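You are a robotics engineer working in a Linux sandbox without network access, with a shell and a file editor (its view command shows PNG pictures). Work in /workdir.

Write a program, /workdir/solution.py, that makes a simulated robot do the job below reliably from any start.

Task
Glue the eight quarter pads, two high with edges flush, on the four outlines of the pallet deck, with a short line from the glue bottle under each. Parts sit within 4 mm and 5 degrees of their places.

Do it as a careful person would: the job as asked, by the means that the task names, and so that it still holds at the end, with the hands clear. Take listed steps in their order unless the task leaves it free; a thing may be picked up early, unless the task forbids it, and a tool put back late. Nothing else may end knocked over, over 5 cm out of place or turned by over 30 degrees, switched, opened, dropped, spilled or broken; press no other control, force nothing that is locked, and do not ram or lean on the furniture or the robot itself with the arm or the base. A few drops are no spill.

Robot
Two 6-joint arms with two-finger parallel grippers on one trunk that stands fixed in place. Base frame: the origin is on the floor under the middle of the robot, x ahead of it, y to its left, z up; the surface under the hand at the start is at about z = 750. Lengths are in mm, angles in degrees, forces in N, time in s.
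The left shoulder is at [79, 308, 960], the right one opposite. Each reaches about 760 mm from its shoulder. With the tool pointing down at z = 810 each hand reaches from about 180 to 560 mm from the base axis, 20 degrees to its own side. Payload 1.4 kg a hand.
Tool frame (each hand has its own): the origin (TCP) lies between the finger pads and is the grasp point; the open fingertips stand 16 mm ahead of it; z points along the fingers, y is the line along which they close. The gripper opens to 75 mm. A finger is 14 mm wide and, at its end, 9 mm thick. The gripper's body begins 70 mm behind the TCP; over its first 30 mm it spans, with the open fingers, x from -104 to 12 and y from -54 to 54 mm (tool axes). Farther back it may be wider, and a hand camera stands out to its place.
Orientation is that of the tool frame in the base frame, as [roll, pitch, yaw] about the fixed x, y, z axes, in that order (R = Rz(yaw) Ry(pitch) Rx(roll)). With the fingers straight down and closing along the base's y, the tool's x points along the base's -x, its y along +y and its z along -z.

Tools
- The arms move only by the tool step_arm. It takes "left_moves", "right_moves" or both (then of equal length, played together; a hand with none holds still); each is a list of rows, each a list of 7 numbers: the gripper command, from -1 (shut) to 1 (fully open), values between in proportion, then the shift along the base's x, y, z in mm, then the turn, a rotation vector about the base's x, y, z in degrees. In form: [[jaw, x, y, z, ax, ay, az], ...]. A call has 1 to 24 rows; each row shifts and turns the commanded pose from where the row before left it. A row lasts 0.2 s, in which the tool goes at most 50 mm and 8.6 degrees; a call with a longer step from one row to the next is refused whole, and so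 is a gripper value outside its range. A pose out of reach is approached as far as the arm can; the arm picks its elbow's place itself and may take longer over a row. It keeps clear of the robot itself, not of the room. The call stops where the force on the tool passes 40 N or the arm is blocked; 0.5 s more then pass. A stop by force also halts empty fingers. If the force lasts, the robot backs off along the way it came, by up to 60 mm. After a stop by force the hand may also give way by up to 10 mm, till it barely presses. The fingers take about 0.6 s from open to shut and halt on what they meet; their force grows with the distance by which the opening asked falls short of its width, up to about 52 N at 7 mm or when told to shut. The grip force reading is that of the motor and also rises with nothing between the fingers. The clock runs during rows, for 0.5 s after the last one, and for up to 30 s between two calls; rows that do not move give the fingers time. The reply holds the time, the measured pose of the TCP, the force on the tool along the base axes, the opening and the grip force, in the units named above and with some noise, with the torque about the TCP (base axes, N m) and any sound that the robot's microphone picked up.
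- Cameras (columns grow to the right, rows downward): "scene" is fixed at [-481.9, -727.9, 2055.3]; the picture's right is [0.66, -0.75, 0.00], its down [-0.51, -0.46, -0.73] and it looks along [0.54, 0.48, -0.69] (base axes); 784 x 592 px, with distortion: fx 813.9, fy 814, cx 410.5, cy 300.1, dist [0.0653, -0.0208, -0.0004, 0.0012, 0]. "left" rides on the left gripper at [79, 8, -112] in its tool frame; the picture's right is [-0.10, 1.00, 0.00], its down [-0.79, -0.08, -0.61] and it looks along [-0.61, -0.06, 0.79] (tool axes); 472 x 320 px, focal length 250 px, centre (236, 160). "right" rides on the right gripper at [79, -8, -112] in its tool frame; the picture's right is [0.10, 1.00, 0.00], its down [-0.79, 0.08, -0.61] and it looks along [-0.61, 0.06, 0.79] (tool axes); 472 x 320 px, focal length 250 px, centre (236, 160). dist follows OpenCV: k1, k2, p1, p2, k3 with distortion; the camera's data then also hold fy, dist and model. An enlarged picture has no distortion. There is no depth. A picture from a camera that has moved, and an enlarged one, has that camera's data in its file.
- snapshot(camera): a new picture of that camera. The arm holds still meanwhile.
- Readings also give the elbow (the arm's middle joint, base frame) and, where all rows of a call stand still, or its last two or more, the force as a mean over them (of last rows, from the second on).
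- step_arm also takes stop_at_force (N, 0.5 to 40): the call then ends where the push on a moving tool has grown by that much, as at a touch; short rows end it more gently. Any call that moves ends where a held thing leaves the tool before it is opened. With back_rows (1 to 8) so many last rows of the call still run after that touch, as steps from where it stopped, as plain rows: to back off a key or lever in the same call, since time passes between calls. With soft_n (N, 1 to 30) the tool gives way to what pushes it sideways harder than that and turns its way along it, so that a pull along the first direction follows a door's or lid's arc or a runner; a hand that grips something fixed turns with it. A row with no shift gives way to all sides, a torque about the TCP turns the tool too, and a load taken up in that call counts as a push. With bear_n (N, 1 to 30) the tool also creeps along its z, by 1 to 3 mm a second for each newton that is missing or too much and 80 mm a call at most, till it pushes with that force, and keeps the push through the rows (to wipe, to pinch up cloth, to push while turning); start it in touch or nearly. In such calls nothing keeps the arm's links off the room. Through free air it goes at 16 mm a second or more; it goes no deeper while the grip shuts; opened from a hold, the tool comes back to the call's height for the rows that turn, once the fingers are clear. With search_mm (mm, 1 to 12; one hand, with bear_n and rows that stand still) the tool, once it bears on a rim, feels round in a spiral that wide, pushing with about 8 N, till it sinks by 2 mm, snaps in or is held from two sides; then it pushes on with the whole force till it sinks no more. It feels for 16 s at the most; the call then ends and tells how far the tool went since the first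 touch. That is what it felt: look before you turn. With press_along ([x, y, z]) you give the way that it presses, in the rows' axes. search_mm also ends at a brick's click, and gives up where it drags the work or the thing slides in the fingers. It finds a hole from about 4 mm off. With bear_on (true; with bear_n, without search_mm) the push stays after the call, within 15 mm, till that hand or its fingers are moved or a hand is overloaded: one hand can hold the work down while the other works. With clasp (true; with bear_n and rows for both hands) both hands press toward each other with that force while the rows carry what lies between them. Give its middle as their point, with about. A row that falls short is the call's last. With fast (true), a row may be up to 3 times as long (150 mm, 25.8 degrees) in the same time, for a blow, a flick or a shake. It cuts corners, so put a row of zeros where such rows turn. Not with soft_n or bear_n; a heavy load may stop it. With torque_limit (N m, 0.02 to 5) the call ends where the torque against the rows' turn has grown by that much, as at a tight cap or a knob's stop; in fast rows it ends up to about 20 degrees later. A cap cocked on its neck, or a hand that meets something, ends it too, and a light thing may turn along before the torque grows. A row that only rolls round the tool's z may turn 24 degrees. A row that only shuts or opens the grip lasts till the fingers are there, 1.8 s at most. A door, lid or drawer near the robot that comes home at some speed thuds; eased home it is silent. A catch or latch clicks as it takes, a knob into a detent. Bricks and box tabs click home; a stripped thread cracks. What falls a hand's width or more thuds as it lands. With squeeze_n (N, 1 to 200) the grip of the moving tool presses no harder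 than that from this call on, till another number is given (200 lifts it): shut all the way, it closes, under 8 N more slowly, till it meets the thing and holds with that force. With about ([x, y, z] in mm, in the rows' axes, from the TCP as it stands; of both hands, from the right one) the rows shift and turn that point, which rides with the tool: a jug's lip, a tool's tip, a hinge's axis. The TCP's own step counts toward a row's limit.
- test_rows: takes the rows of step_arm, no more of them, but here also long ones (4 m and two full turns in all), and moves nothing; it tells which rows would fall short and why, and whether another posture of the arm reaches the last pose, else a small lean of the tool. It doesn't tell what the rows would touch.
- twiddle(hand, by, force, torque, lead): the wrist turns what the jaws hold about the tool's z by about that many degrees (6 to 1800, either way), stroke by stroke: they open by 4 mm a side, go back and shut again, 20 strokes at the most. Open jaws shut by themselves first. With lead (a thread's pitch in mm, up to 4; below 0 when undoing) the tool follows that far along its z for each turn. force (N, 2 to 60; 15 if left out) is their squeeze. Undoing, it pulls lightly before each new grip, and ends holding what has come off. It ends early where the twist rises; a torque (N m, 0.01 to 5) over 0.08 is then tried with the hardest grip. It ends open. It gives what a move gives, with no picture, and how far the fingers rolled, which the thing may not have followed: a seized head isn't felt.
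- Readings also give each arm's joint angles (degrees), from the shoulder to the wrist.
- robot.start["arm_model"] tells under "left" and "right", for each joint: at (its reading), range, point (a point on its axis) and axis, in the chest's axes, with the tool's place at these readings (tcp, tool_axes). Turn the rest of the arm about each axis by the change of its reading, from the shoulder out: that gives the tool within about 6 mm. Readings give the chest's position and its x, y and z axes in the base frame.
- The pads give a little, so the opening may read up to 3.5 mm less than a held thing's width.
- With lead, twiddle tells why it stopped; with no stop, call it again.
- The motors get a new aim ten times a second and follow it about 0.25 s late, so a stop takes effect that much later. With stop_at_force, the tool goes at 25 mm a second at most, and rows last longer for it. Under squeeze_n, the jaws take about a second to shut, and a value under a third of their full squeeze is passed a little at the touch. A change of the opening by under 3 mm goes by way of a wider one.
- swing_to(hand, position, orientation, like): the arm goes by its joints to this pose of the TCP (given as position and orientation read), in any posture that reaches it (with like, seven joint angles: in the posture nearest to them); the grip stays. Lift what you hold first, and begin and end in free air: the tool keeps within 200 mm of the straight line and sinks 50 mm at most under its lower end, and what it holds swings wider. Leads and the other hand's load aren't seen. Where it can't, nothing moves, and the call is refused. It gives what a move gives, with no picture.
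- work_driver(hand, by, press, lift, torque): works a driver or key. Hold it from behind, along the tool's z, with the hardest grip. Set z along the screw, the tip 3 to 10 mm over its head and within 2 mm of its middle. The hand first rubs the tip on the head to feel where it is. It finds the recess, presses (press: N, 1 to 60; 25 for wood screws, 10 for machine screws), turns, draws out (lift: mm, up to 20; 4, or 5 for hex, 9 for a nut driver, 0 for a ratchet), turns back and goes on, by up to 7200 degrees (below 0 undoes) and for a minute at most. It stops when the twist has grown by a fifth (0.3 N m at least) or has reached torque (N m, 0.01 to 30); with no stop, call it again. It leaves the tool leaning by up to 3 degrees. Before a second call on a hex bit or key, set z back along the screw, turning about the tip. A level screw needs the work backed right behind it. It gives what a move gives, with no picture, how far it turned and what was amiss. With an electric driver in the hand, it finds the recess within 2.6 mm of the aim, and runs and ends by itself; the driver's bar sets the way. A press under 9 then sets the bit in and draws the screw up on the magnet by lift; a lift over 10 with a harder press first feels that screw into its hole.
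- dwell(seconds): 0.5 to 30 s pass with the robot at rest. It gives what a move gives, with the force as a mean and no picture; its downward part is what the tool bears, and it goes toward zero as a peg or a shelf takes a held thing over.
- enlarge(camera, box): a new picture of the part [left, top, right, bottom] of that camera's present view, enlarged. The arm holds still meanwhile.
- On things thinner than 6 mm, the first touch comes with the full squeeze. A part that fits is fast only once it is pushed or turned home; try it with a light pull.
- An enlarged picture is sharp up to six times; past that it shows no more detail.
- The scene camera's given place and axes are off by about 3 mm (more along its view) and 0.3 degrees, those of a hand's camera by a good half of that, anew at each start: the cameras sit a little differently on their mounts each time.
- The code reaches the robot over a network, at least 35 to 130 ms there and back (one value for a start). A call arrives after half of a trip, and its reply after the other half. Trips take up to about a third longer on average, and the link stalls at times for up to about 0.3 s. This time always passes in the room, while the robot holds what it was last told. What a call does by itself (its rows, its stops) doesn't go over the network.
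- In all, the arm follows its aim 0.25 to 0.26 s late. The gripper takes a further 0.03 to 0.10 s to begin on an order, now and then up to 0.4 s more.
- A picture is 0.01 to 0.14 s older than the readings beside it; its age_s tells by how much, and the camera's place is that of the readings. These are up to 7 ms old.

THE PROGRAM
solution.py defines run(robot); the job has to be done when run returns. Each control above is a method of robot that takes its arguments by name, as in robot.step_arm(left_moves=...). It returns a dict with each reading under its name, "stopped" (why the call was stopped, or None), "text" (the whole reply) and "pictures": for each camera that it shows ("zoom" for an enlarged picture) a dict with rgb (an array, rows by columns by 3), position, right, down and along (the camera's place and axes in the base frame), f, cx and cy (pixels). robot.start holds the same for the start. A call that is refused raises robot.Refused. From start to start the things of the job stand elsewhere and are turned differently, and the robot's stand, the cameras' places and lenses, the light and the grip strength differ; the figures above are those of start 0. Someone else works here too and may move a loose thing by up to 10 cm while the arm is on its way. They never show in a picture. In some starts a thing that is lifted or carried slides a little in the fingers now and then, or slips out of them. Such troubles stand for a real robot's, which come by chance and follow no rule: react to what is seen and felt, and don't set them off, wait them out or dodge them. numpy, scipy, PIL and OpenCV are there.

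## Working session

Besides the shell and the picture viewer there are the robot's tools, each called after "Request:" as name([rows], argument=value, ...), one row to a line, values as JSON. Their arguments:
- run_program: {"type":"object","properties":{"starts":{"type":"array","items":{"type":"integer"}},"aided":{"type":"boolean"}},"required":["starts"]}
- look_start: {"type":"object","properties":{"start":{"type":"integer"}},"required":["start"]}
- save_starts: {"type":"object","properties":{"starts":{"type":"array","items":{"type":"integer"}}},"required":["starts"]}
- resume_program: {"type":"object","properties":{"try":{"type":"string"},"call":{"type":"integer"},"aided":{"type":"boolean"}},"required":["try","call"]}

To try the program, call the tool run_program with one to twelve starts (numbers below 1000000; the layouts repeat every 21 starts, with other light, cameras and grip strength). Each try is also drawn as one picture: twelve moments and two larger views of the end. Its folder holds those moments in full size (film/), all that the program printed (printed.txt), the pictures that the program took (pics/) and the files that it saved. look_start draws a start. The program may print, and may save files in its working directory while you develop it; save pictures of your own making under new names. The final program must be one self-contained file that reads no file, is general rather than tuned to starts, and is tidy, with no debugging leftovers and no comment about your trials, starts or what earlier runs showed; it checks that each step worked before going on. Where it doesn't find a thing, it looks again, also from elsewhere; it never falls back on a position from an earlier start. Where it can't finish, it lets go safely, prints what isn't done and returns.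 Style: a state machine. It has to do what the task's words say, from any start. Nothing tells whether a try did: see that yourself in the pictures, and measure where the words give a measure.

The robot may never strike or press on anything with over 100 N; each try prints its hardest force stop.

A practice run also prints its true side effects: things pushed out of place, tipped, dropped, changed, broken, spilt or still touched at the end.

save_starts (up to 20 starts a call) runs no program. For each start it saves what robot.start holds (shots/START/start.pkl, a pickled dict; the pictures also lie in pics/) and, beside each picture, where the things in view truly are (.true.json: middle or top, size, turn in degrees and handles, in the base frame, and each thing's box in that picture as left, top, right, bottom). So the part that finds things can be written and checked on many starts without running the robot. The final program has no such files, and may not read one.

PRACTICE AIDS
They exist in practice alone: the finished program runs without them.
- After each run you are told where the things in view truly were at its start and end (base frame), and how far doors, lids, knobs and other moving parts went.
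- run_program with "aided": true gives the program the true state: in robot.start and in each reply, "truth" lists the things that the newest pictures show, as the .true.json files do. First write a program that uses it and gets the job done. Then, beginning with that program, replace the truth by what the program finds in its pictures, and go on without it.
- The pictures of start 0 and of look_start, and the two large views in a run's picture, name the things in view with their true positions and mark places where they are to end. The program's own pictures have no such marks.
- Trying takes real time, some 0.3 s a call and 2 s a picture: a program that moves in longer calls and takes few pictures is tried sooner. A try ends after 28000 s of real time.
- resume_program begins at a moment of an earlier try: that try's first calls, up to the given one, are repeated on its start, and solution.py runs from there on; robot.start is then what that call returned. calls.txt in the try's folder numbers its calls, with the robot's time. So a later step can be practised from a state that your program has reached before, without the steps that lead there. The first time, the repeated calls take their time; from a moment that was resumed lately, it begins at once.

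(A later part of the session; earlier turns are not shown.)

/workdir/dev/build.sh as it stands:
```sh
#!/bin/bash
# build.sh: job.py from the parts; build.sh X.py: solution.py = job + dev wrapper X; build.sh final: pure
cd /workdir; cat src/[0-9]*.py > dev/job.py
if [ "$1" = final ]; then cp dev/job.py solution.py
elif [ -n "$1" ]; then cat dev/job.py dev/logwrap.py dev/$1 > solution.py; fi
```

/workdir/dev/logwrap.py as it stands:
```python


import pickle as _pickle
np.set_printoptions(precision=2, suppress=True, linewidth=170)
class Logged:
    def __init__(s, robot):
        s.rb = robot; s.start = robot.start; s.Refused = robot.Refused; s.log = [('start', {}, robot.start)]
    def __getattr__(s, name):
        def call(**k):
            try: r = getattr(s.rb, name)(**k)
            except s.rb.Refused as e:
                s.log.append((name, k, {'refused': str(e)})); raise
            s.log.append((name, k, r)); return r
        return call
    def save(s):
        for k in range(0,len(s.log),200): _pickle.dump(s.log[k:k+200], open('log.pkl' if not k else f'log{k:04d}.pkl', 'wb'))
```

Request:
run_program(starts=[172,173,174,175,176,177,178,179,180,181,182,183])

```text
start 172: the program ran to its end; ended at 831 s after 472 calls; force stops 0; side effects: none; picture: runs/060_start172/film.png
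truly, at the start (base frame, mm): quarter pad middle [646.0, 306.0, 765.0], turned 137.0 degrees; quarter pad middle [23.0, 619.0, 765.0], turned -43.0 degrees; quarter pad middle [547.0, 155.0, 765.0], turned -82.0 degrees; quarter pad middle [88.0, 496.0, 765.0], turned -90.0 degrees; quarter pad middle [434.0, 128.0, 765.0], turned -52.0 degrees; quarter pad middle [215.0, 758.0, 765.0], turned 5.0 degrees; quarter pad middle [640.0, 438.0, 765.0], turned -29.0 degrees; quarter pad middle [478.0, 603.0, 765.0], turned 97.0 degrees; pallet deck middle [315.0, 414.0, 765.0], turned -45.0 degrees; corner post middle [74.0, 837.0, 821.0], turned -135.0 degrees; foam-tipped glue bottle middle [506.0, 477.0, 839.0], turned -45.0 degrees; long wall middle [-65.0, 791.0, 808.0], turned -45.0 degrees; short wall middle [-112.0, 744.0, 808.0], turned -45.0 degrees; long wall middle [-42.0, 814.0, 808.0], turned -45.0 degrees; white divider middle [-88.0, 767.0, 800.0], turned -45.0 degrees; short wall middle [-135.0, 721.0, 808.0], turned -45.0 degrees
truly, at the end (base frame, mm): quarter pad middle [335.0, 309.0, 818.0], turned 135.0 degrees; quarter pad middle [421.0, 397.0, 788.0], turned 136.0 degrees; quarter pad middle [333.0, 309.0, 788.0], turned 135.0 degrees; quarter pad middle [210.0, 434.0, 789.0], turned 135.0 degrees; quarter pad middle [296.0, 521.0, 789.0], turned 135.0 degrees; quarter pad middle [421.0, 396.0, 818.0], turned -45.0 degrees; quarter pad middle [296.0, 521.0, 819.0], turned 135.0 degrees; quarter pad middle [211.0, 435.0, 819.0], turned -45.0 degrees; pallet deck middle [315.0, 415.0, 765.0], turned -45.0 degrees; foam-tipped glue bottle middle [503.0, 476.0, 839.0], turned -43.0 degrees; corner post middle [74.0, 837.0, 821.0], turned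 -135.0 degrees; long wall middle [-65.0, 791.0, 808.0], turned -45.0 degrees; long wall middle [-42.0, 814.0, 808.0], turned -45.0 degrees; short wall middle [-112.0, 744.0, 808.0], turned -45.0 degrees; white divider middle [-88.0, 767.0, 800.0], turned -45.0 degrees; short wall middle [-135.0, 721.0, 808.0], turned -45.0 degrees
All eight pads are glued on.
cpu 78 time 831

start 173: the program ran to its end; ended at 852 s after 469 calls; force stops 0; side effects: none; picture: runs/060_start173/film.png
truly, at the start (base frame, mm): quarter pad middle [326.0, -95.0, 765.0], turned -95.0 degrees; quarter pad middle [301.0, 478.0, 765.0], turned -55.0 degrees; quarter pad middle [405.0, -49.0, 765.0], turned -92.0 degrees; quarter pad middle [405.0, 458.0, 765.0], turned -96.0 degrees; quarter pad middle [500.0, -33.0, 765.0], turned -114.0 degrees; quarter pad middle [492.0, 491.0, 765.0], turned -79.0 degrees; quarter pad middle [687.0, 4.0, 765.0], turned 171.0 degrees; quarter pad middle [616.0, 464.0, 765.0], turned -96.0 degrees; pallet deck middle [415.0, 220.0, 765.0], turned -90.0 degrees; foam-tipped glue bottle middle [595.0, 130.0, 839.0], turned -90.0 degrees; corner protector middle [445.0, -352.0, 830.0], turned 10.0 degrees
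truly, at the end (base frame, mm): quarter pad middle [353.0, 132.0, 788.0], turned -90.0 degrees; quarter pad middle [477.0, 308.0, 789.0], turned 90.0 degrees; quarter pad middle [477.0, 131.0, 788.0], turned -90.0 degrees; quarter pad middle [353.0, 307.0, 788.0], turned -90.0 degrees; quarter pad middle [476.0, 130.0, 819.0], turned 90.0 degrees; quarter pad middle [353.0, 131.0, 818.0], turned -89.0 degrees; quarter pad middle [353.0, 307.0, 818.0], turned -90.0 degrees; quarter pad middle [478.0, 308.0, 819.0], turned 90.0 degrees; corner protector middle [445.0, -352.0, 830.0], turned 10.0 degrees; white divider middle [380.0, 755.0, 800.0], turned -90.0 degrees; long wall middle [413.0, 755.0, 808.0], turned -90.0 degrees; long wall middle [446.0, 755.0, 808.0], turned -90.0 degrees; skew-cut single-ply offcut middle [572.0, -542.0, 925.0], turned 51.0 degrees
All eight pads are glued on.
cpu 82 time 852

start 174: the program ran to its end; ended at 903 s after 497 calls; force stops 0; side effects: none; picture: runs/060_start174/film.png
truly, at the start (base frame, mm): quarter pad middle [283.0, -62.0, 765.0], turned -94.0 degrees; quarter pad middle [312.0, 444.0, 765.0], turned -119.0 degrees; quarter pad middle [438.0, -122.0, 765.0], turned -61.0 degrees; quarter pad middle [414.0, 444.0, 765.0], turned -90.0 degrees; quarter pad middle [649.0, -170.0, 765.0], turned 66.0 degrees; quarter pad middle [498.0, 528.0, 765.0], turned -80.0 degrees; quarter pad middle [686.0, -8.0, 765.0], turned -103.0 degrees; quarter pad middle [599.0, 462.0, 765.0], turned -89.0 degrees; short wall middle [314.0, 705.0, 808.0], turned -90.0 degrees; short wall middle [347.0, 705.0, 808.0], turned -90.0 degrees; corner protector middle [445.0, -402.0, 830.0], turned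 10.0 degrees; white divider middle [380.0, 705.0, 800.0], turned -90.0 degrees; long wall middle [413.0, 705.0, 808.0], turned -90.0 degrees; long wall middle [446.0, 705.0, 808.0], turned -90.0 degrees; corner post middle [545.0, 640.0, 821.0], turned 180.0 degrees; pallet deck middle [415.0, 170.0, 765.0], turned -90.0 degrees
truly, at the end (base frame, mm): quarter pad middle [478.0, 82.0, 788.0], turned -90.0 degrees; quarter pad middle [355.0, 259.0, 789.0], turned 90.0 degrees; quarter pad middle [355.0, 82.0, 789.0], turned 90.0 degrees; quarter pad middle [479.0, 259.0, 819.0], turned -90.0 degrees; quarter pad middle [354.0, 82.0, 819.0], turned -90.0 degrees; quarter pad middle [477.0, 82.0, 818.0], turned 90.0 degrees; quarter pad middle [355.0, 258.0, 819.0], turned 90.0 degrees; short wall middle [314.0, 705.0, 808.0], turned -90.0 degrees; corner protector middle [445.0, -402.0, 830.0], turned 10.0 degrees; short wall middle [347.0, 705.0, 808.0], turned -90.0 degrees; white divider middle [380.0, 705.0, 800.0], turned -90.0 degrees; long wall middle [413.0, 705.0, 808.0], turned -90.0 degrees; long wall middle [446.0, 705.0, 808.0], turned -90.0 degrees; skew-cut single-ply offcut middle [572.0, -592.0, 925.0], turned 51.0 degrees; corner post middle [545.0, 640.0, 821.0], turned 180.0 degrees
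All eight pads are glued on.
cpu 79 time 903

start 175: the program ran to its end; ended at 805 s after 445 calls; force stops 0; side effects: none; picture: runs/060_start175/film.png
truly, at the start (base frame, mm): quarter pad middle [422.0, 112.0, 765.0], turned 148.0 degrees; quarter pad middle [48.0, 481.0, 765.0], turned 149.0 degrees; quarter pad middle [593.0, 127.0, 765.0], turned -141.0 degrees; quarter pad middle [104.0, 554.0, 765.0], turned -39.0 degrees; quarter pad middle [553.0, 241.0, 765.0], turned -36.0 degrees; quarter pad middle [260.0, 598.0, 765.0], turned 7.0 degrees; quarter pad middle [560.0, 526.0, 765.0], turned -37.0 degrees; quarter pad middle [385.0, 554.0, 765.0], turned -138.0 degrees; corner post middle [74.0, 766.0, 821.0], turned -135.0 degrees; pallet deck middle [315.0, 343.0, 765.0], turned -45.0 degrees; long wall middle [-42.0, 743.0, 808.0], turned -45.0 degrees; long wall middle [-65.0, 720.0, 808.0], turned -45.0 degrees; corner post middle [31.0, 810.0, 821.0], turned 135.0 degrees; white divider middle [-88.0, 697.0, 800.0], turned -45.0 degrees; leaflet middle [409.0, 780.0, 883.0], turned -47.0 degrees; corner post middle [4.0, 853.0, 821.0], turned 45.0 degrees
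truly, at the end (base frame, mm): quarter pad middle [345.0, 254.0, 823.0], turned 130.0 degrees; quarter pad middle [235.0, 390.0, 791.0], turned -50.0 degrees; quarter pad middle [440.0, 331.0, 832.0], turned 130.0 degrees; quarter pad middle [329.0, 468.0, 830.0], turned 130.0 degrees; quarter pad middle [346.0, 255.0, 792.0], turned -51.0 degrees; quarter pad middle [329.0, 469.0, 800.0], turned -50.0 degrees; quarter pad middle [233.0, 389.0, 821.0], turned -50.0 degrees; quarter pad middle [442.0, 333.0, 801.0], turned 130.0 degrees; pallet deck middle [339.0, 362.0, 773.0], turned -51.0 degrees; corner post middle [74.0, 766.0, 821.0], turned -135.0 degrees; foam-tipped glue bottle middle [503.0, 406.0, 839.0], turned -45.0 degrees; leaflet middle [409.0, 780.0, 883.0], turned -47.0 degrees; long wall middle [-42.0, 743.0, 808.0], turned -45.0 degrees; long wall middle [-65.0, 720.0, 808.0], turned -45.0 degrees; corner post middle [31.0, 810.0, 821.0], turned 135.0 degrees; white divider middle [-88.0, 697.0, 800.0], turned -45.0 degrees
All eight pads are glued on.
cpu 60 time 805

start 176: the program ran to its end; ended at 967 s after 520 calls; force stops 0; side effects: none; picture: runs/060_start176/film.png
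truly, at the start (base frame, mm): quarter pad middle [360.0, -286.0, 765.0], turned 21.0 degrees; quarter pad middle [357.0, 260.0, 765.0], turned 56.0 degrees; quarter pad middle [465.0, -266.0, 765.0], turned -85.0 degrees; quarter pad middle [493.0, 265.0, 765.0], turned -118.0 degrees; quarter pad middle [561.0, -244.0, 765.0], turned -70.0 degrees; quarter pad middle [620.0, 282.0, 765.0], turned -137.0 degrees; quarter pad middle [676.0, -210.0, 765.0], turned 131.0 degrees; quarter pad middle [651.0, 114.0, 765.0], turned -14.0 degrees; short wall middle [364.0, 555.0, 808.0], turned -90.0 degrees; short wall middle [397.0, 555.0, 808.0], turned -90.0 degrees; white divider middle [430.0, 555.0, 800.0], turned -90.0 degrees; long wall middle [463.0, 555.0, 808.0], turned -90.0 degrees; long wall middle [496.0, 555.0, 808.0], turned -90.0 degrees; corner protector middle [495.0, -552.0, 830.0], turned 10.0 degrees; corner post middle [595.0, 490.0, 821.0], turned 180.0 degrees; corner post middle [595.0, 550.0, 821.0], turned 90.0 degrees
truly, at the end (base frame, mm): quarter pad middle [404.0, -68.0, 819.0], turned 90.0 degrees; quarter pad middle [403.0, 107.0, 789.0], turned -90.0 degrees; quarter pad middle [403.0, -69.0, 788.0], turned -90.0 degrees; quarter pad middle [404.0, 107.0, 819.0], turned 90.0 degrees; quarter pad middle [526.0, -68.0, 788.0], turned 90.0 degrees; quarter pad middle [528.0, 108.0, 788.0], turned 90.0 degrees; quarter pad middle [526.0, -68.0, 819.0], turned -90.0 degrees; quarter pad middle [526.0, 108.0, 818.0], turned 90.0 degrees; short wall middle [364.0, 555.0, 808.0], turned -90.0 degrees; short wall middle [397.0, 555.0, 808.0], turned -90.0 degrees; white divider middle [430.0, 555.0, 800.0], turned -90.0 degrees; corner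 protector middle [495.0, -552.0, 830.0], turned 10.0 degrees; long wall middle [463.0, 555.0, 808.0], turned -90.0 degrees; long wall middle [496.0, 555.0, 808.0], turned -90.0 degrees
All eight pads are glued on.
cpu 92 time 967

start 177: the program ran to its end; ended at 863 s after 472 calls; force stops 0; side effects: none; picture: runs/060_start177/film.png
truly, at the start (base frame, mm): quarter pad middle [374.0, 134.0, 765.0], turned 170.0 degrees; quarter pad middle [39.0, 506.0, 765.0], turned -167.0 degrees; quarter pad middle [493.0, 167.0, 765.0], turned -32.0 degrees; quarter pad middle [93.0, 613.0, 765.0], turned -58.0 degrees; quarter pad middle [528.0, 245.0, 765.0], turned -45.0 degrees; quarter pad middle [316.0, 593.0, 765.0], turned -61.0 degrees; quarter pad middle [564.0, 532.0, 765.0], turned 23.0 degrees; quarter pad middle [156.0, 717.0, 765.0], turned -41.0 degrees; corner post middle [39.0, 802.0, 821.0], turned -135.0 degrees; long wall middle [-100.0, 755.0, 808.0], turned -45.0 degrees; long wall middle [-77.0, 779.0, 808.0], turned -45.0 degrees; short wall middle [-147.0, 709.0, 808.0], turned -45.0 degrees; white divider middle [-124.0, 732.0, 800.0], turned -45.0 degrees; short wall middle [-170.0, 685.0, 808.0], turned -45.0 degrees; corner post middle [-4.0, 845.0, 821.0], turned 135.0 degrees; pallet deck middle [279.0, 378.0, 765.0], turned -45.0 degrees
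truly, at the end (base frame, mm): quarter pad middle [305.0, 505.0, 831.0], turned -51.0 degrees; quarter pad middle [322.0, 292.0, 792.0], turned 129.0 degrees; quarter pad middle [212.0, 428.0, 792.0], turned -51.0 degrees; quarter pad middle [321.0, 291.0, 822.0], turned 129.0 degrees; quarter pad middle [417.0, 370.0, 801.0], turned -51.0 degrees; quarter pad middle [306.0, 507.0, 801.0], turned -51.0 degrees; quarter pad middle [211.0, 428.0, 823.0], turned 130.0 degrees; quarter pad middle [416.0, 370.0, 831.0], turned 129.0 degrees; pallet deck middle [315.0, 400.0, 774.0], turned -51.0 degrees; foam-tipped glue bottle middle [468.0, 441.0, 839.0], turned -43.0 degrees; leaflet middle [359.0, 812.0, 883.0], turned -36.0 degrees; corner post middle [39.0, 802.0, 821.0], turned -135.0 degrees; long wall middle [-77.0, 779.0, 808.0], turned -45.0 degrees; long wall middle [-100.0, 755.0, 808.0], turned -45.0 degrees; corner post middle [-4.0, 845.0, 821.0], turned 135.0 degrees; white divider middle [-124.0, 732.0, 800.0], turned -45.0 degrees
All eight pads are glued on.
cpu 64 time 863

start 178: the program ran to its end; ended at 946 s after 513 calls; force stops 0; side effects: none; picture: runs/060_start178/film.png
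truly, at the start (base frame, mm): quarter pad middle [394.0, -283.0, 765.0], turned -179.0 degrees; quarter pad middle [382.0, 416.0, 765.0], turned 89.0 degrees; quarter pad middle [482.0, -171.0, 765.0], turned -178.0 degrees; quarter pad middle [475.0, 370.0, 765.0], turned -101.0 degrees; quarter pad middle [552.0, -271.0, 765.0], turned 1.0 degrees; quarter pad middle [656.0, 320.0, 765.0], turned -102.0 degrees; quarter pad middle [648.0, -140.0, 765.0], turned 175.0 degrees; quarter pad middle [673.0, 116.0, 765.0], turned -145.0 degrees; short wall middle [364.0, 605.0, 808.0], turned -90.0 degrees; short wall middle [397.0, 605.0, 808.0], turned -90.0 degrees; white divider middle [430.0, 605.0, 800.0], turned -90.0 degrees; long wall middle [463.0, 605.0, 808.0], turned -90.0 degrees; long wall middle [496.0, 605.0, 808.0], turned -90.0 degrees; corner protector middle [495.0, -502.0, 830.0], turned 10.0 degrees; corner post middle [595.0, 540.0, 821.0], turned 180.0 degrees; corner post middle [595.0, 600.0, 821.0], turned 90.0 degrees
truly, at the end (base frame, mm): quarter pad middle [405.0, -18.0, 788.0], turned -90.0 degrees; quarter pad middle [527.0, 159.0, 789.0], turned -90.0 degrees; quarter pad middle [404.0, -17.0, 819.0], turned -89.0 degrees; quarter pad middle [404.0, 159.0, 788.0], turned 90.0 degrees; quarter pad middle [528.0, -17.0, 789.0], turned 90.0 degrees; quarter pad middle [528.0, 159.0, 819.0], turned 90.0 degrees; quarter pad middle [528.0, -18.0, 819.0], turned -90.0 degrees; quarter pad middle [405.0, 158.0, 819.0], turned 90.0 degrees; short wall middle [364.0, 605.0, 808.0], turned -90.0 degrees; short wall middle [397.0, 605.0, 808.0], turned -90.0 degrees; white divider middle [430.0, 605.0, 800.0], turned -90.0 degrees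; long wall middle [463.0, 605.0, 808.0], turned -90.0 degrees; corner protector middle [495.0, -502.0, 830.0], turned 10.0 degrees; long wall middle [496.0, 605.0, 808.0], turned -90.0 degrees
All eight pads are glued on.
cpu 93 time 946

start 179: the program ran to its end; ended at 775 s after 418 calls; force stops 0; side effects: none; picture: runs/060_start179/film.png
truly, at the start (base frame, mm): quarter pad middle [319.0, -272.0, 765.0], turned -99.0 degrees; quarter pad middle [329.0, 371.0, 765.0], turned 99.0 degrees; quarter pad middle [422.0, -178.0, 765.0], turned -89.0 degrees; quarter pad middle [420.0, 310.0, 765.0], turned -84.0 degrees; quarter pad middle [524.0, -165.0, 765.0], turned -93.0 degrees; quarter pad middle [603.0, 236.0, 765.0], turned -66.0 degrees; quarter pad middle [687.0, -168.0, 765.0], turned -95.0 degrees; quarter pad middle [572.0, 372.0, 765.0], turned -59.0 degrees; short wall middle [314.0, 605.0, 808.0], turned -90.0 degrees; short wall middle [347.0, 605.0, 808.0], turned -90.0 degrees; white divider middle [380.0, 605.0, 800.0], turned -90.0 degrees; long wall middle [413.0, 605.0, 808.0], turned -90.0 degrees; corner protector middle [445.0, -502.0, 830.0], turned 10.0 degrees; long wall middle [446.0, 605.0, 808.0], turned -90.0 degrees; corner post middle [545.0, 540.0, 821.0], turned 180.0 degrees; corner post middle [545.0, 600.0, 821.0], turned 90.0 degrees
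truly, at the end (base frame, mm): quarter pad middle [354.0, -19.0, 819.0], turned -90.0 degrees; quarter pad middle [356.0, 159.0, 820.0], turned 90.0 degrees; quarter pad middle [354.0, -19.0, 788.0], turned -90.0 degrees; quarter pad middle [477.0, 158.0, 789.0], turned -90.0 degrees; quarter pad middle [477.0, -17.0, 788.0], turned -90.0 degrees; quarter pad middle [478.0, 158.0, 819.0], turned -90.0 degrees; quarter pad middle [478.0, -17.0, 819.0], turned -90.0 degrees; quarter pad middle [354.0, 158.0, 789.0], turned 90.0 degrees; short wall middle [314.0, 605.0, 808.0], turned -90.0 degrees; short wall middle [347.0, 605.0, 808.0], turned -90.0 degrees; white divider middle [380.0, 605.0, 800.0], turned -90.0 degrees; corner protector middle [445.0, -502.0, 830.0], turned 10.0 degrees; long wall middle [413.0, 605.0, 808.0], turned -90.0 degrees; long wall middle [446.0, 605.0, 808.0], turned -90.0 degrees; corner post middle [545.0, 540.0, 821.0], turned 180.0 degrees; corner post middle [545.0, 600.0, 821.0], turned 90.0 degrees
All eight pads are glued on.
cpu 77 time 775

start 180: the program ran to its end; ended at 1056 s after 604 calls; force stops 0; side effects: none; picture: runs/060_start180/film.png
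truly, at the start (base frame, mm): quarter pad middle [402.0, -309.0, 765.0], turned 160.0 degrees; quarter pad middle [433.0, 403.0, 765.0], turned -75.0 degrees; quarter pad middle [389.0, -188.0, 765.0], turned 88.0 degrees; quarter pad middle [548.0, 300.0, 765.0], turned -40.0 degrees; quarter pad middle [577.0, -231.0, 765.0], turned -134.0 degrees; quarter pad middle [668.0, 345.0, 765.0], turned 107.0 degrees; quarter pad middle [759.0, -145.0, 765.0], turned -148.0 degrees; quarter pad middle [666.0, 95.0, 765.0], turned -73.0 degrees; short wall middle [364.0, 605.0, 808.0], turned -90.0 degrees; short wall middle [397.0, 605.0, 808.0], turned -90.0 degrees; white divider middle [430.0, 605.0, 800.0], turned -90.0 degrees; long wall middle [463.0, 605.0, 808.0], turned -90.0 degrees; long wall middle [496.0, 605.0, 808.0], turned -90.0 degrees; corner post middle [595.0, 540.0, 821.0], turned 180.0 degrees; corner protector middle [495.0, -502.0, 830.0], turned 10.0 degrees; corner post middle [595.0, 600.0, 821.0], turned 90.0 degrees
truly, at the end (base frame, mm): quarter pad middle [403.0, -17.0, 819.0], turned -90.0 degrees; quarter pad middle [525.0, 157.0, 788.0], turned 90.0 degrees; quarter pad middle [402.0, -19.0, 788.0], turned 90.0 degrees; quarter pad middle [403.0, 158.0, 789.0], turned -90.0 degrees; quarter pad middle [524.0, -18.0, 789.0], turned -90.0 degrees; quarter pad middle [403.0, 157.0, 819.0], turned -90.0 degrees; quarter pad middle [525.0, -19.0, 819.0], turned -90.0 degrees; quarter pad middle [526.0, 156.0, 819.0], turned 90.0 degrees; short wall middle [364.0, 605.0, 808.0], turned -90.0 degrees; short wall middle [397.0, 605.0, 808.0], turned -90.0 degrees; white divider middle [430.0, 605.0, 800.0], turned -90.0 degrees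; corner protector middle [495.0, -502.0, 830.0], turned 10.0 degrees; long wall middle [463.0, 605.0, 808.0], turned -90.0 degrees; long wall middle [496.0, 605.0, 808.0], turned -90.0 degrees
All eight pads are glued on.
cpu 94 time 1056

start 181: the program ran to its end; ended at 794 s after 424 calls; force stops 0; side effects: none; picture: runs/060_start181/film.png
truly, at the start (base frame, mm): quarter pad middle [389.0, -256.0, 765.0], turned 164.0 degrees; quarter pad middle [323.0, 408.0, 765.0], turned 98.0 degrees; quarter pad middle [364.0, -111.0, 765.0], turned 63.0 degrees; quarter pad middle [411.0, 394.0, 765.0], turned -92.0 degrees; quarter pad middle [604.0, -227.0, 765.0], turned 29.0 degrees; quarter pad middle [493.0, 389.0, 765.0], turned -84.0 degrees; quarter pad middle [609.0, -66.0, 765.0], turned -87.0 degrees; quarter pad middle [508.0, 489.0, 765.0], turned 1.0 degrees; short wall middle [314.0, 655.0, 808.0], turned -90.0 degrees; short wall middle [347.0, 655.0, 808.0], turned -90.0 degrees; white divider middle [380.0, 655.0, 800.0], turned -90.0 degrees; long wall middle [413.0, 655.0, 808.0], turned -90.0 degrees; long wall middle [446.0, 655.0, 808.0], turned -90.0 degrees; corner post middle [545.0, 590.0, 821.0], turned 180.0 degrees; corner protector middle [445.0, -452.0, 830.0], turned 10.0 degrees; pallet deck middle [415.0, 120.0, 765.0], turned -90.0 degrees
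truly, at the end (base frame, mm): quarter pad middle [354.0, 34.0, 819.0], turned -90.0 degrees; quarter pad middle [354.0, 209.0, 819.0], turned -90.0 degrees; quarter pad middle [355.0, 32.0, 788.0], turned 90.0 degrees; quarter pad middle [478.0, 208.0, 789.0], turned 90.0 degrees; quarter pad middle [476.0, 32.0, 788.0], turned 90.0 degrees; quarter pad middle [354.0, 208.0, 788.0], turned 90.0 degrees; quarter pad middle [478.0, 31.0, 819.0], turned -90.0 degrees; quarter pad middle [479.0, 208.0, 819.0], turned -90.0 degrees; short wall middle [314.0, 655.0, 808.0], turned -90.0 degrees; short wall middle [347.0, 655.0, 808.0], turned -90.0 degrees; corner protector middle [445.0, -452.0, 830.0], turned 10.0 degrees; white divider middle [380.0, 655.0, 800.0], turned -90.0 degrees; long wall middle [413.0, 655.0, 808.0], turned -90.0 degrees; long wall middle [446.0, 655.0, 808.0], turned -90.0 degrees; skew-cut single-ply offcut middle [572.0, -642.0, 925.0], turned 51.0 degrees; corner post middle [545.0, 590.0, 821.0], turned 180.0 degrees
All eight pads are glued on.
cpu 67 time 794

start 182: the program ran to its end; ended at 774 s after 414 calls; force stops 0; side effects: none; picture: runs/060_start182/film.png
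truly, at the start (base frame, mm): quarter pad middle [323.0, -153.0, 765.0], turned -108.0 degrees; quarter pad middle [331.0, 416.0, 765.0], turned 67.0 degrees; quarter pad middle [448.0, -265.0, 765.0], turned 111.0 degrees; quarter pad middle [352.0, 291.0, 765.0], turned -39.0 degrees; quarter pad middle [643.0, -300.0, 765.0], turned 150.0 degrees; quarter pad middle [457.0, 436.0, 765.0], turned -138.0 degrees; quarter pad middle [606.0, -184.0, 765.0], turned 36.0 degrees; quarter pad middle [637.0, 361.0, 765.0], turned -53.0 degrees; pallet deck middle [415.0, 70.0, 765.0], turned -90.0 degrees; corner protector middle [445.0, -502.0, 830.0], turned 10.0 degrees; foam-tipped glue bottle middle [595.0, -20.0, 839.0], turned -90.0 degrees
truly, at the end (base frame, mm): quarter pad middle [476.0, 159.0, 788.0], turned -90.0 degrees; quarter pad middle [477.0, 158.0, 819.0], turned -90.0 degrees; quarter pad middle [353.0, -17.0, 788.0], turned -90.0 degrees; quarter pad middle [354.0, 160.0, 788.0], turned -90.0 degrees; quarter pad middle [477.0, -18.0, 789.0], turned -90.0 degrees; quarter pad middle [477.0, -17.0, 819.0], turned 90.0 degrees; quarter pad middle [353.0, -18.0, 819.0], turned 90.0 degrees; quarter pad middle [354.0, 160.0, 819.0], turned -90.0 degrees; short wall middle [314.0, 605.0, 808.0], turned -90.0 degrees; short wall middle [347.0, 605.0, 808.0], turned -90.0 degrees; white divider middle [380.0, 605.0, 800.0], turned -90.0 degrees; corner protector middle [445.0, -502.0, 830.0], turned 10.0 degrees; long wall middle [413.0, 605.0, 808.0], turned -90.0 degrees; long wall middle [446.0, 605.0, 808.0], turned -90.0 degrees; corner post middle [545.0, 540.0, 821.0], turned 180.0 degrees; corner post middle [545.0, 600.0, 821.0], turned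 90.0 degrees
All eight pads are glued on.
cpu 62 time 774

start 183: the program ran to its end; ended at 891 s after 466 calls; force stops 0; side effects: none; picture: runs/060_start183/film.png
truly, at the start (base frame, mm): quarter pad middle [315.0, -100.0, 765.0], turned -73.0 degrees; quarter pad middle [332.0, 525.0, 765.0], turned -94.0 degrees; quarter pad middle [404.0, -106.0, 765.0], turned -83.0 degrees; quarter pad middle [602.0, 599.0, 765.0], turned -87.0 degrees; quarter pad middle [489.0, -144.0, 765.0], turned -95.0 degrees; quarter pad middle [495.0, 486.0, 765.0], turned -9.0 degrees; quarter pad middle [650.0, -89.0, 765.0], turned 124.0 degrees; quarter pad middle [644.0, 388.0, 765.0], turned -116.0 degrees; corner protector middle [445.0, -352.0, 830.0], turned 10.0 degrees; pallet deck middle [415.0, 220.0, 765.0], turned -90.0 degrees; short wall middle [314.0, 755.0, 808.0], turned -90.0 degrees; short wall middle [347.0, 755.0, 808.0], turned -90.0 degrees; white divider middle [380.0, 755.0, 800.0], turned -90.0 degrees; long wall middle [413.0, 755.0, 808.0], turned -90.0 degrees; long wall middle [446.0, 755.0, 808.0], turned -90.0 degrees; corner post middle [545.0, 690.0, 821.0], turned 180.0 degrees
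truly, at the end (base frame, mm): quarter pad middle [354.0, 132.0, 788.0], turned -90.0 degrees; quarter pad middle [354.0, 307.0, 789.0], turned -90.0 degrees; quarter pad middle [477.0, 131.0, 789.0], turned -90.0 degrees; quarter pad middle [478.0, 131.0, 819.0], turned 90.0 degrees; quarter pad middle [354.0, 132.0, 819.0], turned 90.0 degrees; quarter pad middle [477.0, 308.0, 789.0], turned 90.0 degrees; quarter pad middle [478.0, 309.0, 820.0], turned 90.0 degrees; quarter pad middle [354.0, 307.0, 819.0], turned -90.0 degrees; short wall middle [314.0, 755.0, 808.0], turned -90.0 degrees; corner protector middle [445.0, -352.0, 830.0], turned 10.0 degrees; short wall middle [347.0, 755.0, 808.0], turned -90.0 degrees; white divider middle [380.0, 755.0, 800.0], turned -90.0 degrees; long wall middle [413.0, 755.0, 808.0], turned -90.0 degrees; skew-cut single-ply offcut middle [572.0, -542.0, 925.0], turned 51.0 degrees; long wall middle [446.0, 755.0, 808.0], turned -90.0 degrees
All eight pads are glued on.
cpu 93 time 891
```

```bash
cd /workdir/runs; python - <<'EOF'
import glob,re,collections
for run in ['060']:
    c=collections.Counter();bad=[]
    for d in sorted(glob.glob(run+'_start*')):
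        L=open(d+'/trace.txt').read().split('\n')
        for i,l in enumerate(L):
            if '== return_bottle' in l:
                n=0
                for m in L[i+1:]:
                    if '==' in m: break
                    n+='  hand' in m
                c[n-1]+=1
                if n>2: bad.append((d[-3:],l.split()[1],l.split()[-1][0],n-1))
    print(run,dict(c),bad)
EOF
cat 060_start*/trace.txt | grep -c "!!"; cat 060_start*/trace.txt | grep -c SLID; ls 060_start175; head -c 600 060_start175/printed.txt; ls 060_start175/film | head -40
```

```text
060 {1: 34} []
0
10
calls.txt
film
film.png
log.pkl
log0200.pkl
log0400.pkl
pics
printed.txt
solution.py
states.pkl
trace.txt
views.pkl
All eight pads are glued on.
cpu 60 time 805
00_0s.png
01_30s.png
02_78s.png
03_111s.png
04_141s.png
05_181s.png
06_261s.png
07_329s.png
08_410s.png
09_512s.png
10_710s.png
11_805s.png
```

```bash
cd /workdir/dev; cat > measure.py <<'EOF'
import numpy as np
def haul(deck,pads):
    x,y,z,yaw=deck;a=np.radians(yaw);ex=np.array([np.cos(a),np.sin(a),0]);ey=np.array([-np.sin(a),np.cos(a),0])
    s=np.radians(4.4);ey2=ey*np.cos(s)+[0,0,np.sin(s)];ez=-ey*np.sin(s)+[0,0,np.cos(s)]
    P=np.array(pads,float)-[x,y,z];L=np.c_[P@ex,P@ey2,P@ez]
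    # the deck's turn is rounded to a degree: refit it from the pads
    T=np.c_[np.sign(L[:,0])*88,np.sign(L[:,1])*61.5]
    best=min(((np.linalg.norm(L[:,:2]@np.array([[np.cos(t),np.sin(t)],[-np.sin(t),np.cos(t)]])-T,axis=1),t) for t in np.radians(np.linspace(-.5,.5,11))),key=lambda r:(r[0]**2).sum())
    return np.linalg.norm(L[:,:2]-T,axis=1).round(1),best[0].round(1),L[:,2].round()
if __name__=='__main__':
    print(175,*haul((339,362,773,-51),[(345,254,823),(235,390,791),(440,331,832),(329,468,830),(346,255,792),(329,469,800),(233,389,821),(442,333,801)]))
    print(177,*haul((315,400,774,-51),[(305,505,831),(322,292,792),(212,428,792),(321,291,822),(417,370,801),(306,507,801),(211,428,823),(416,370,831)]))
EOF
python measure.py
```

```text
175 [2.2 0.8 1.9 1.8 1.3 1.4 0.3 2.4] [1.7 0.7 1.1 2.4 1.1 1.2 0.8 1.5] [55. 23. 54. 52. 24. 22. 53. 23.]
177 [1.  0.6 1.6 1.5 0.9 1.1 2.4 2.6] [1.4 0.3 1.5 1.2 0.6 1.2 2.6 2.2] [52. 23. 23. 53. 22. 22. 54. 52.]
```

```bash
cd /workdir/dev; cp -r ../src ../tmp/src_060; ./build.sh final; cd ..; wc -l solution.py; grep -n "open(\|pickle\|truth\|import \|TODO\|start [0-9]\|trial\|debug" solution.py; tail -5 solution.py; python -m py_compile solution.py && echo ok; md5sum solution.py
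```

```text
2264 solution.py
6:import re
7:from collections import namedtuple
8:from dataclasses import dataclass
9:from functools import partial
10:from itertools import product
12:import cv2
13:import numpy as np
14:from numpy.linalg import inv, norm
15:from scipy.optimize import least_squares, linear_sum_assignment
16:from scipy.spatial.transform import Rotation
            print(f"Not right: {astray} of the pads seem to sit more than 4 mm off.")


def run(robot):
    Job(robot).run()
ok
d146353a6aa3da142250f72818963af3  solution.py
```

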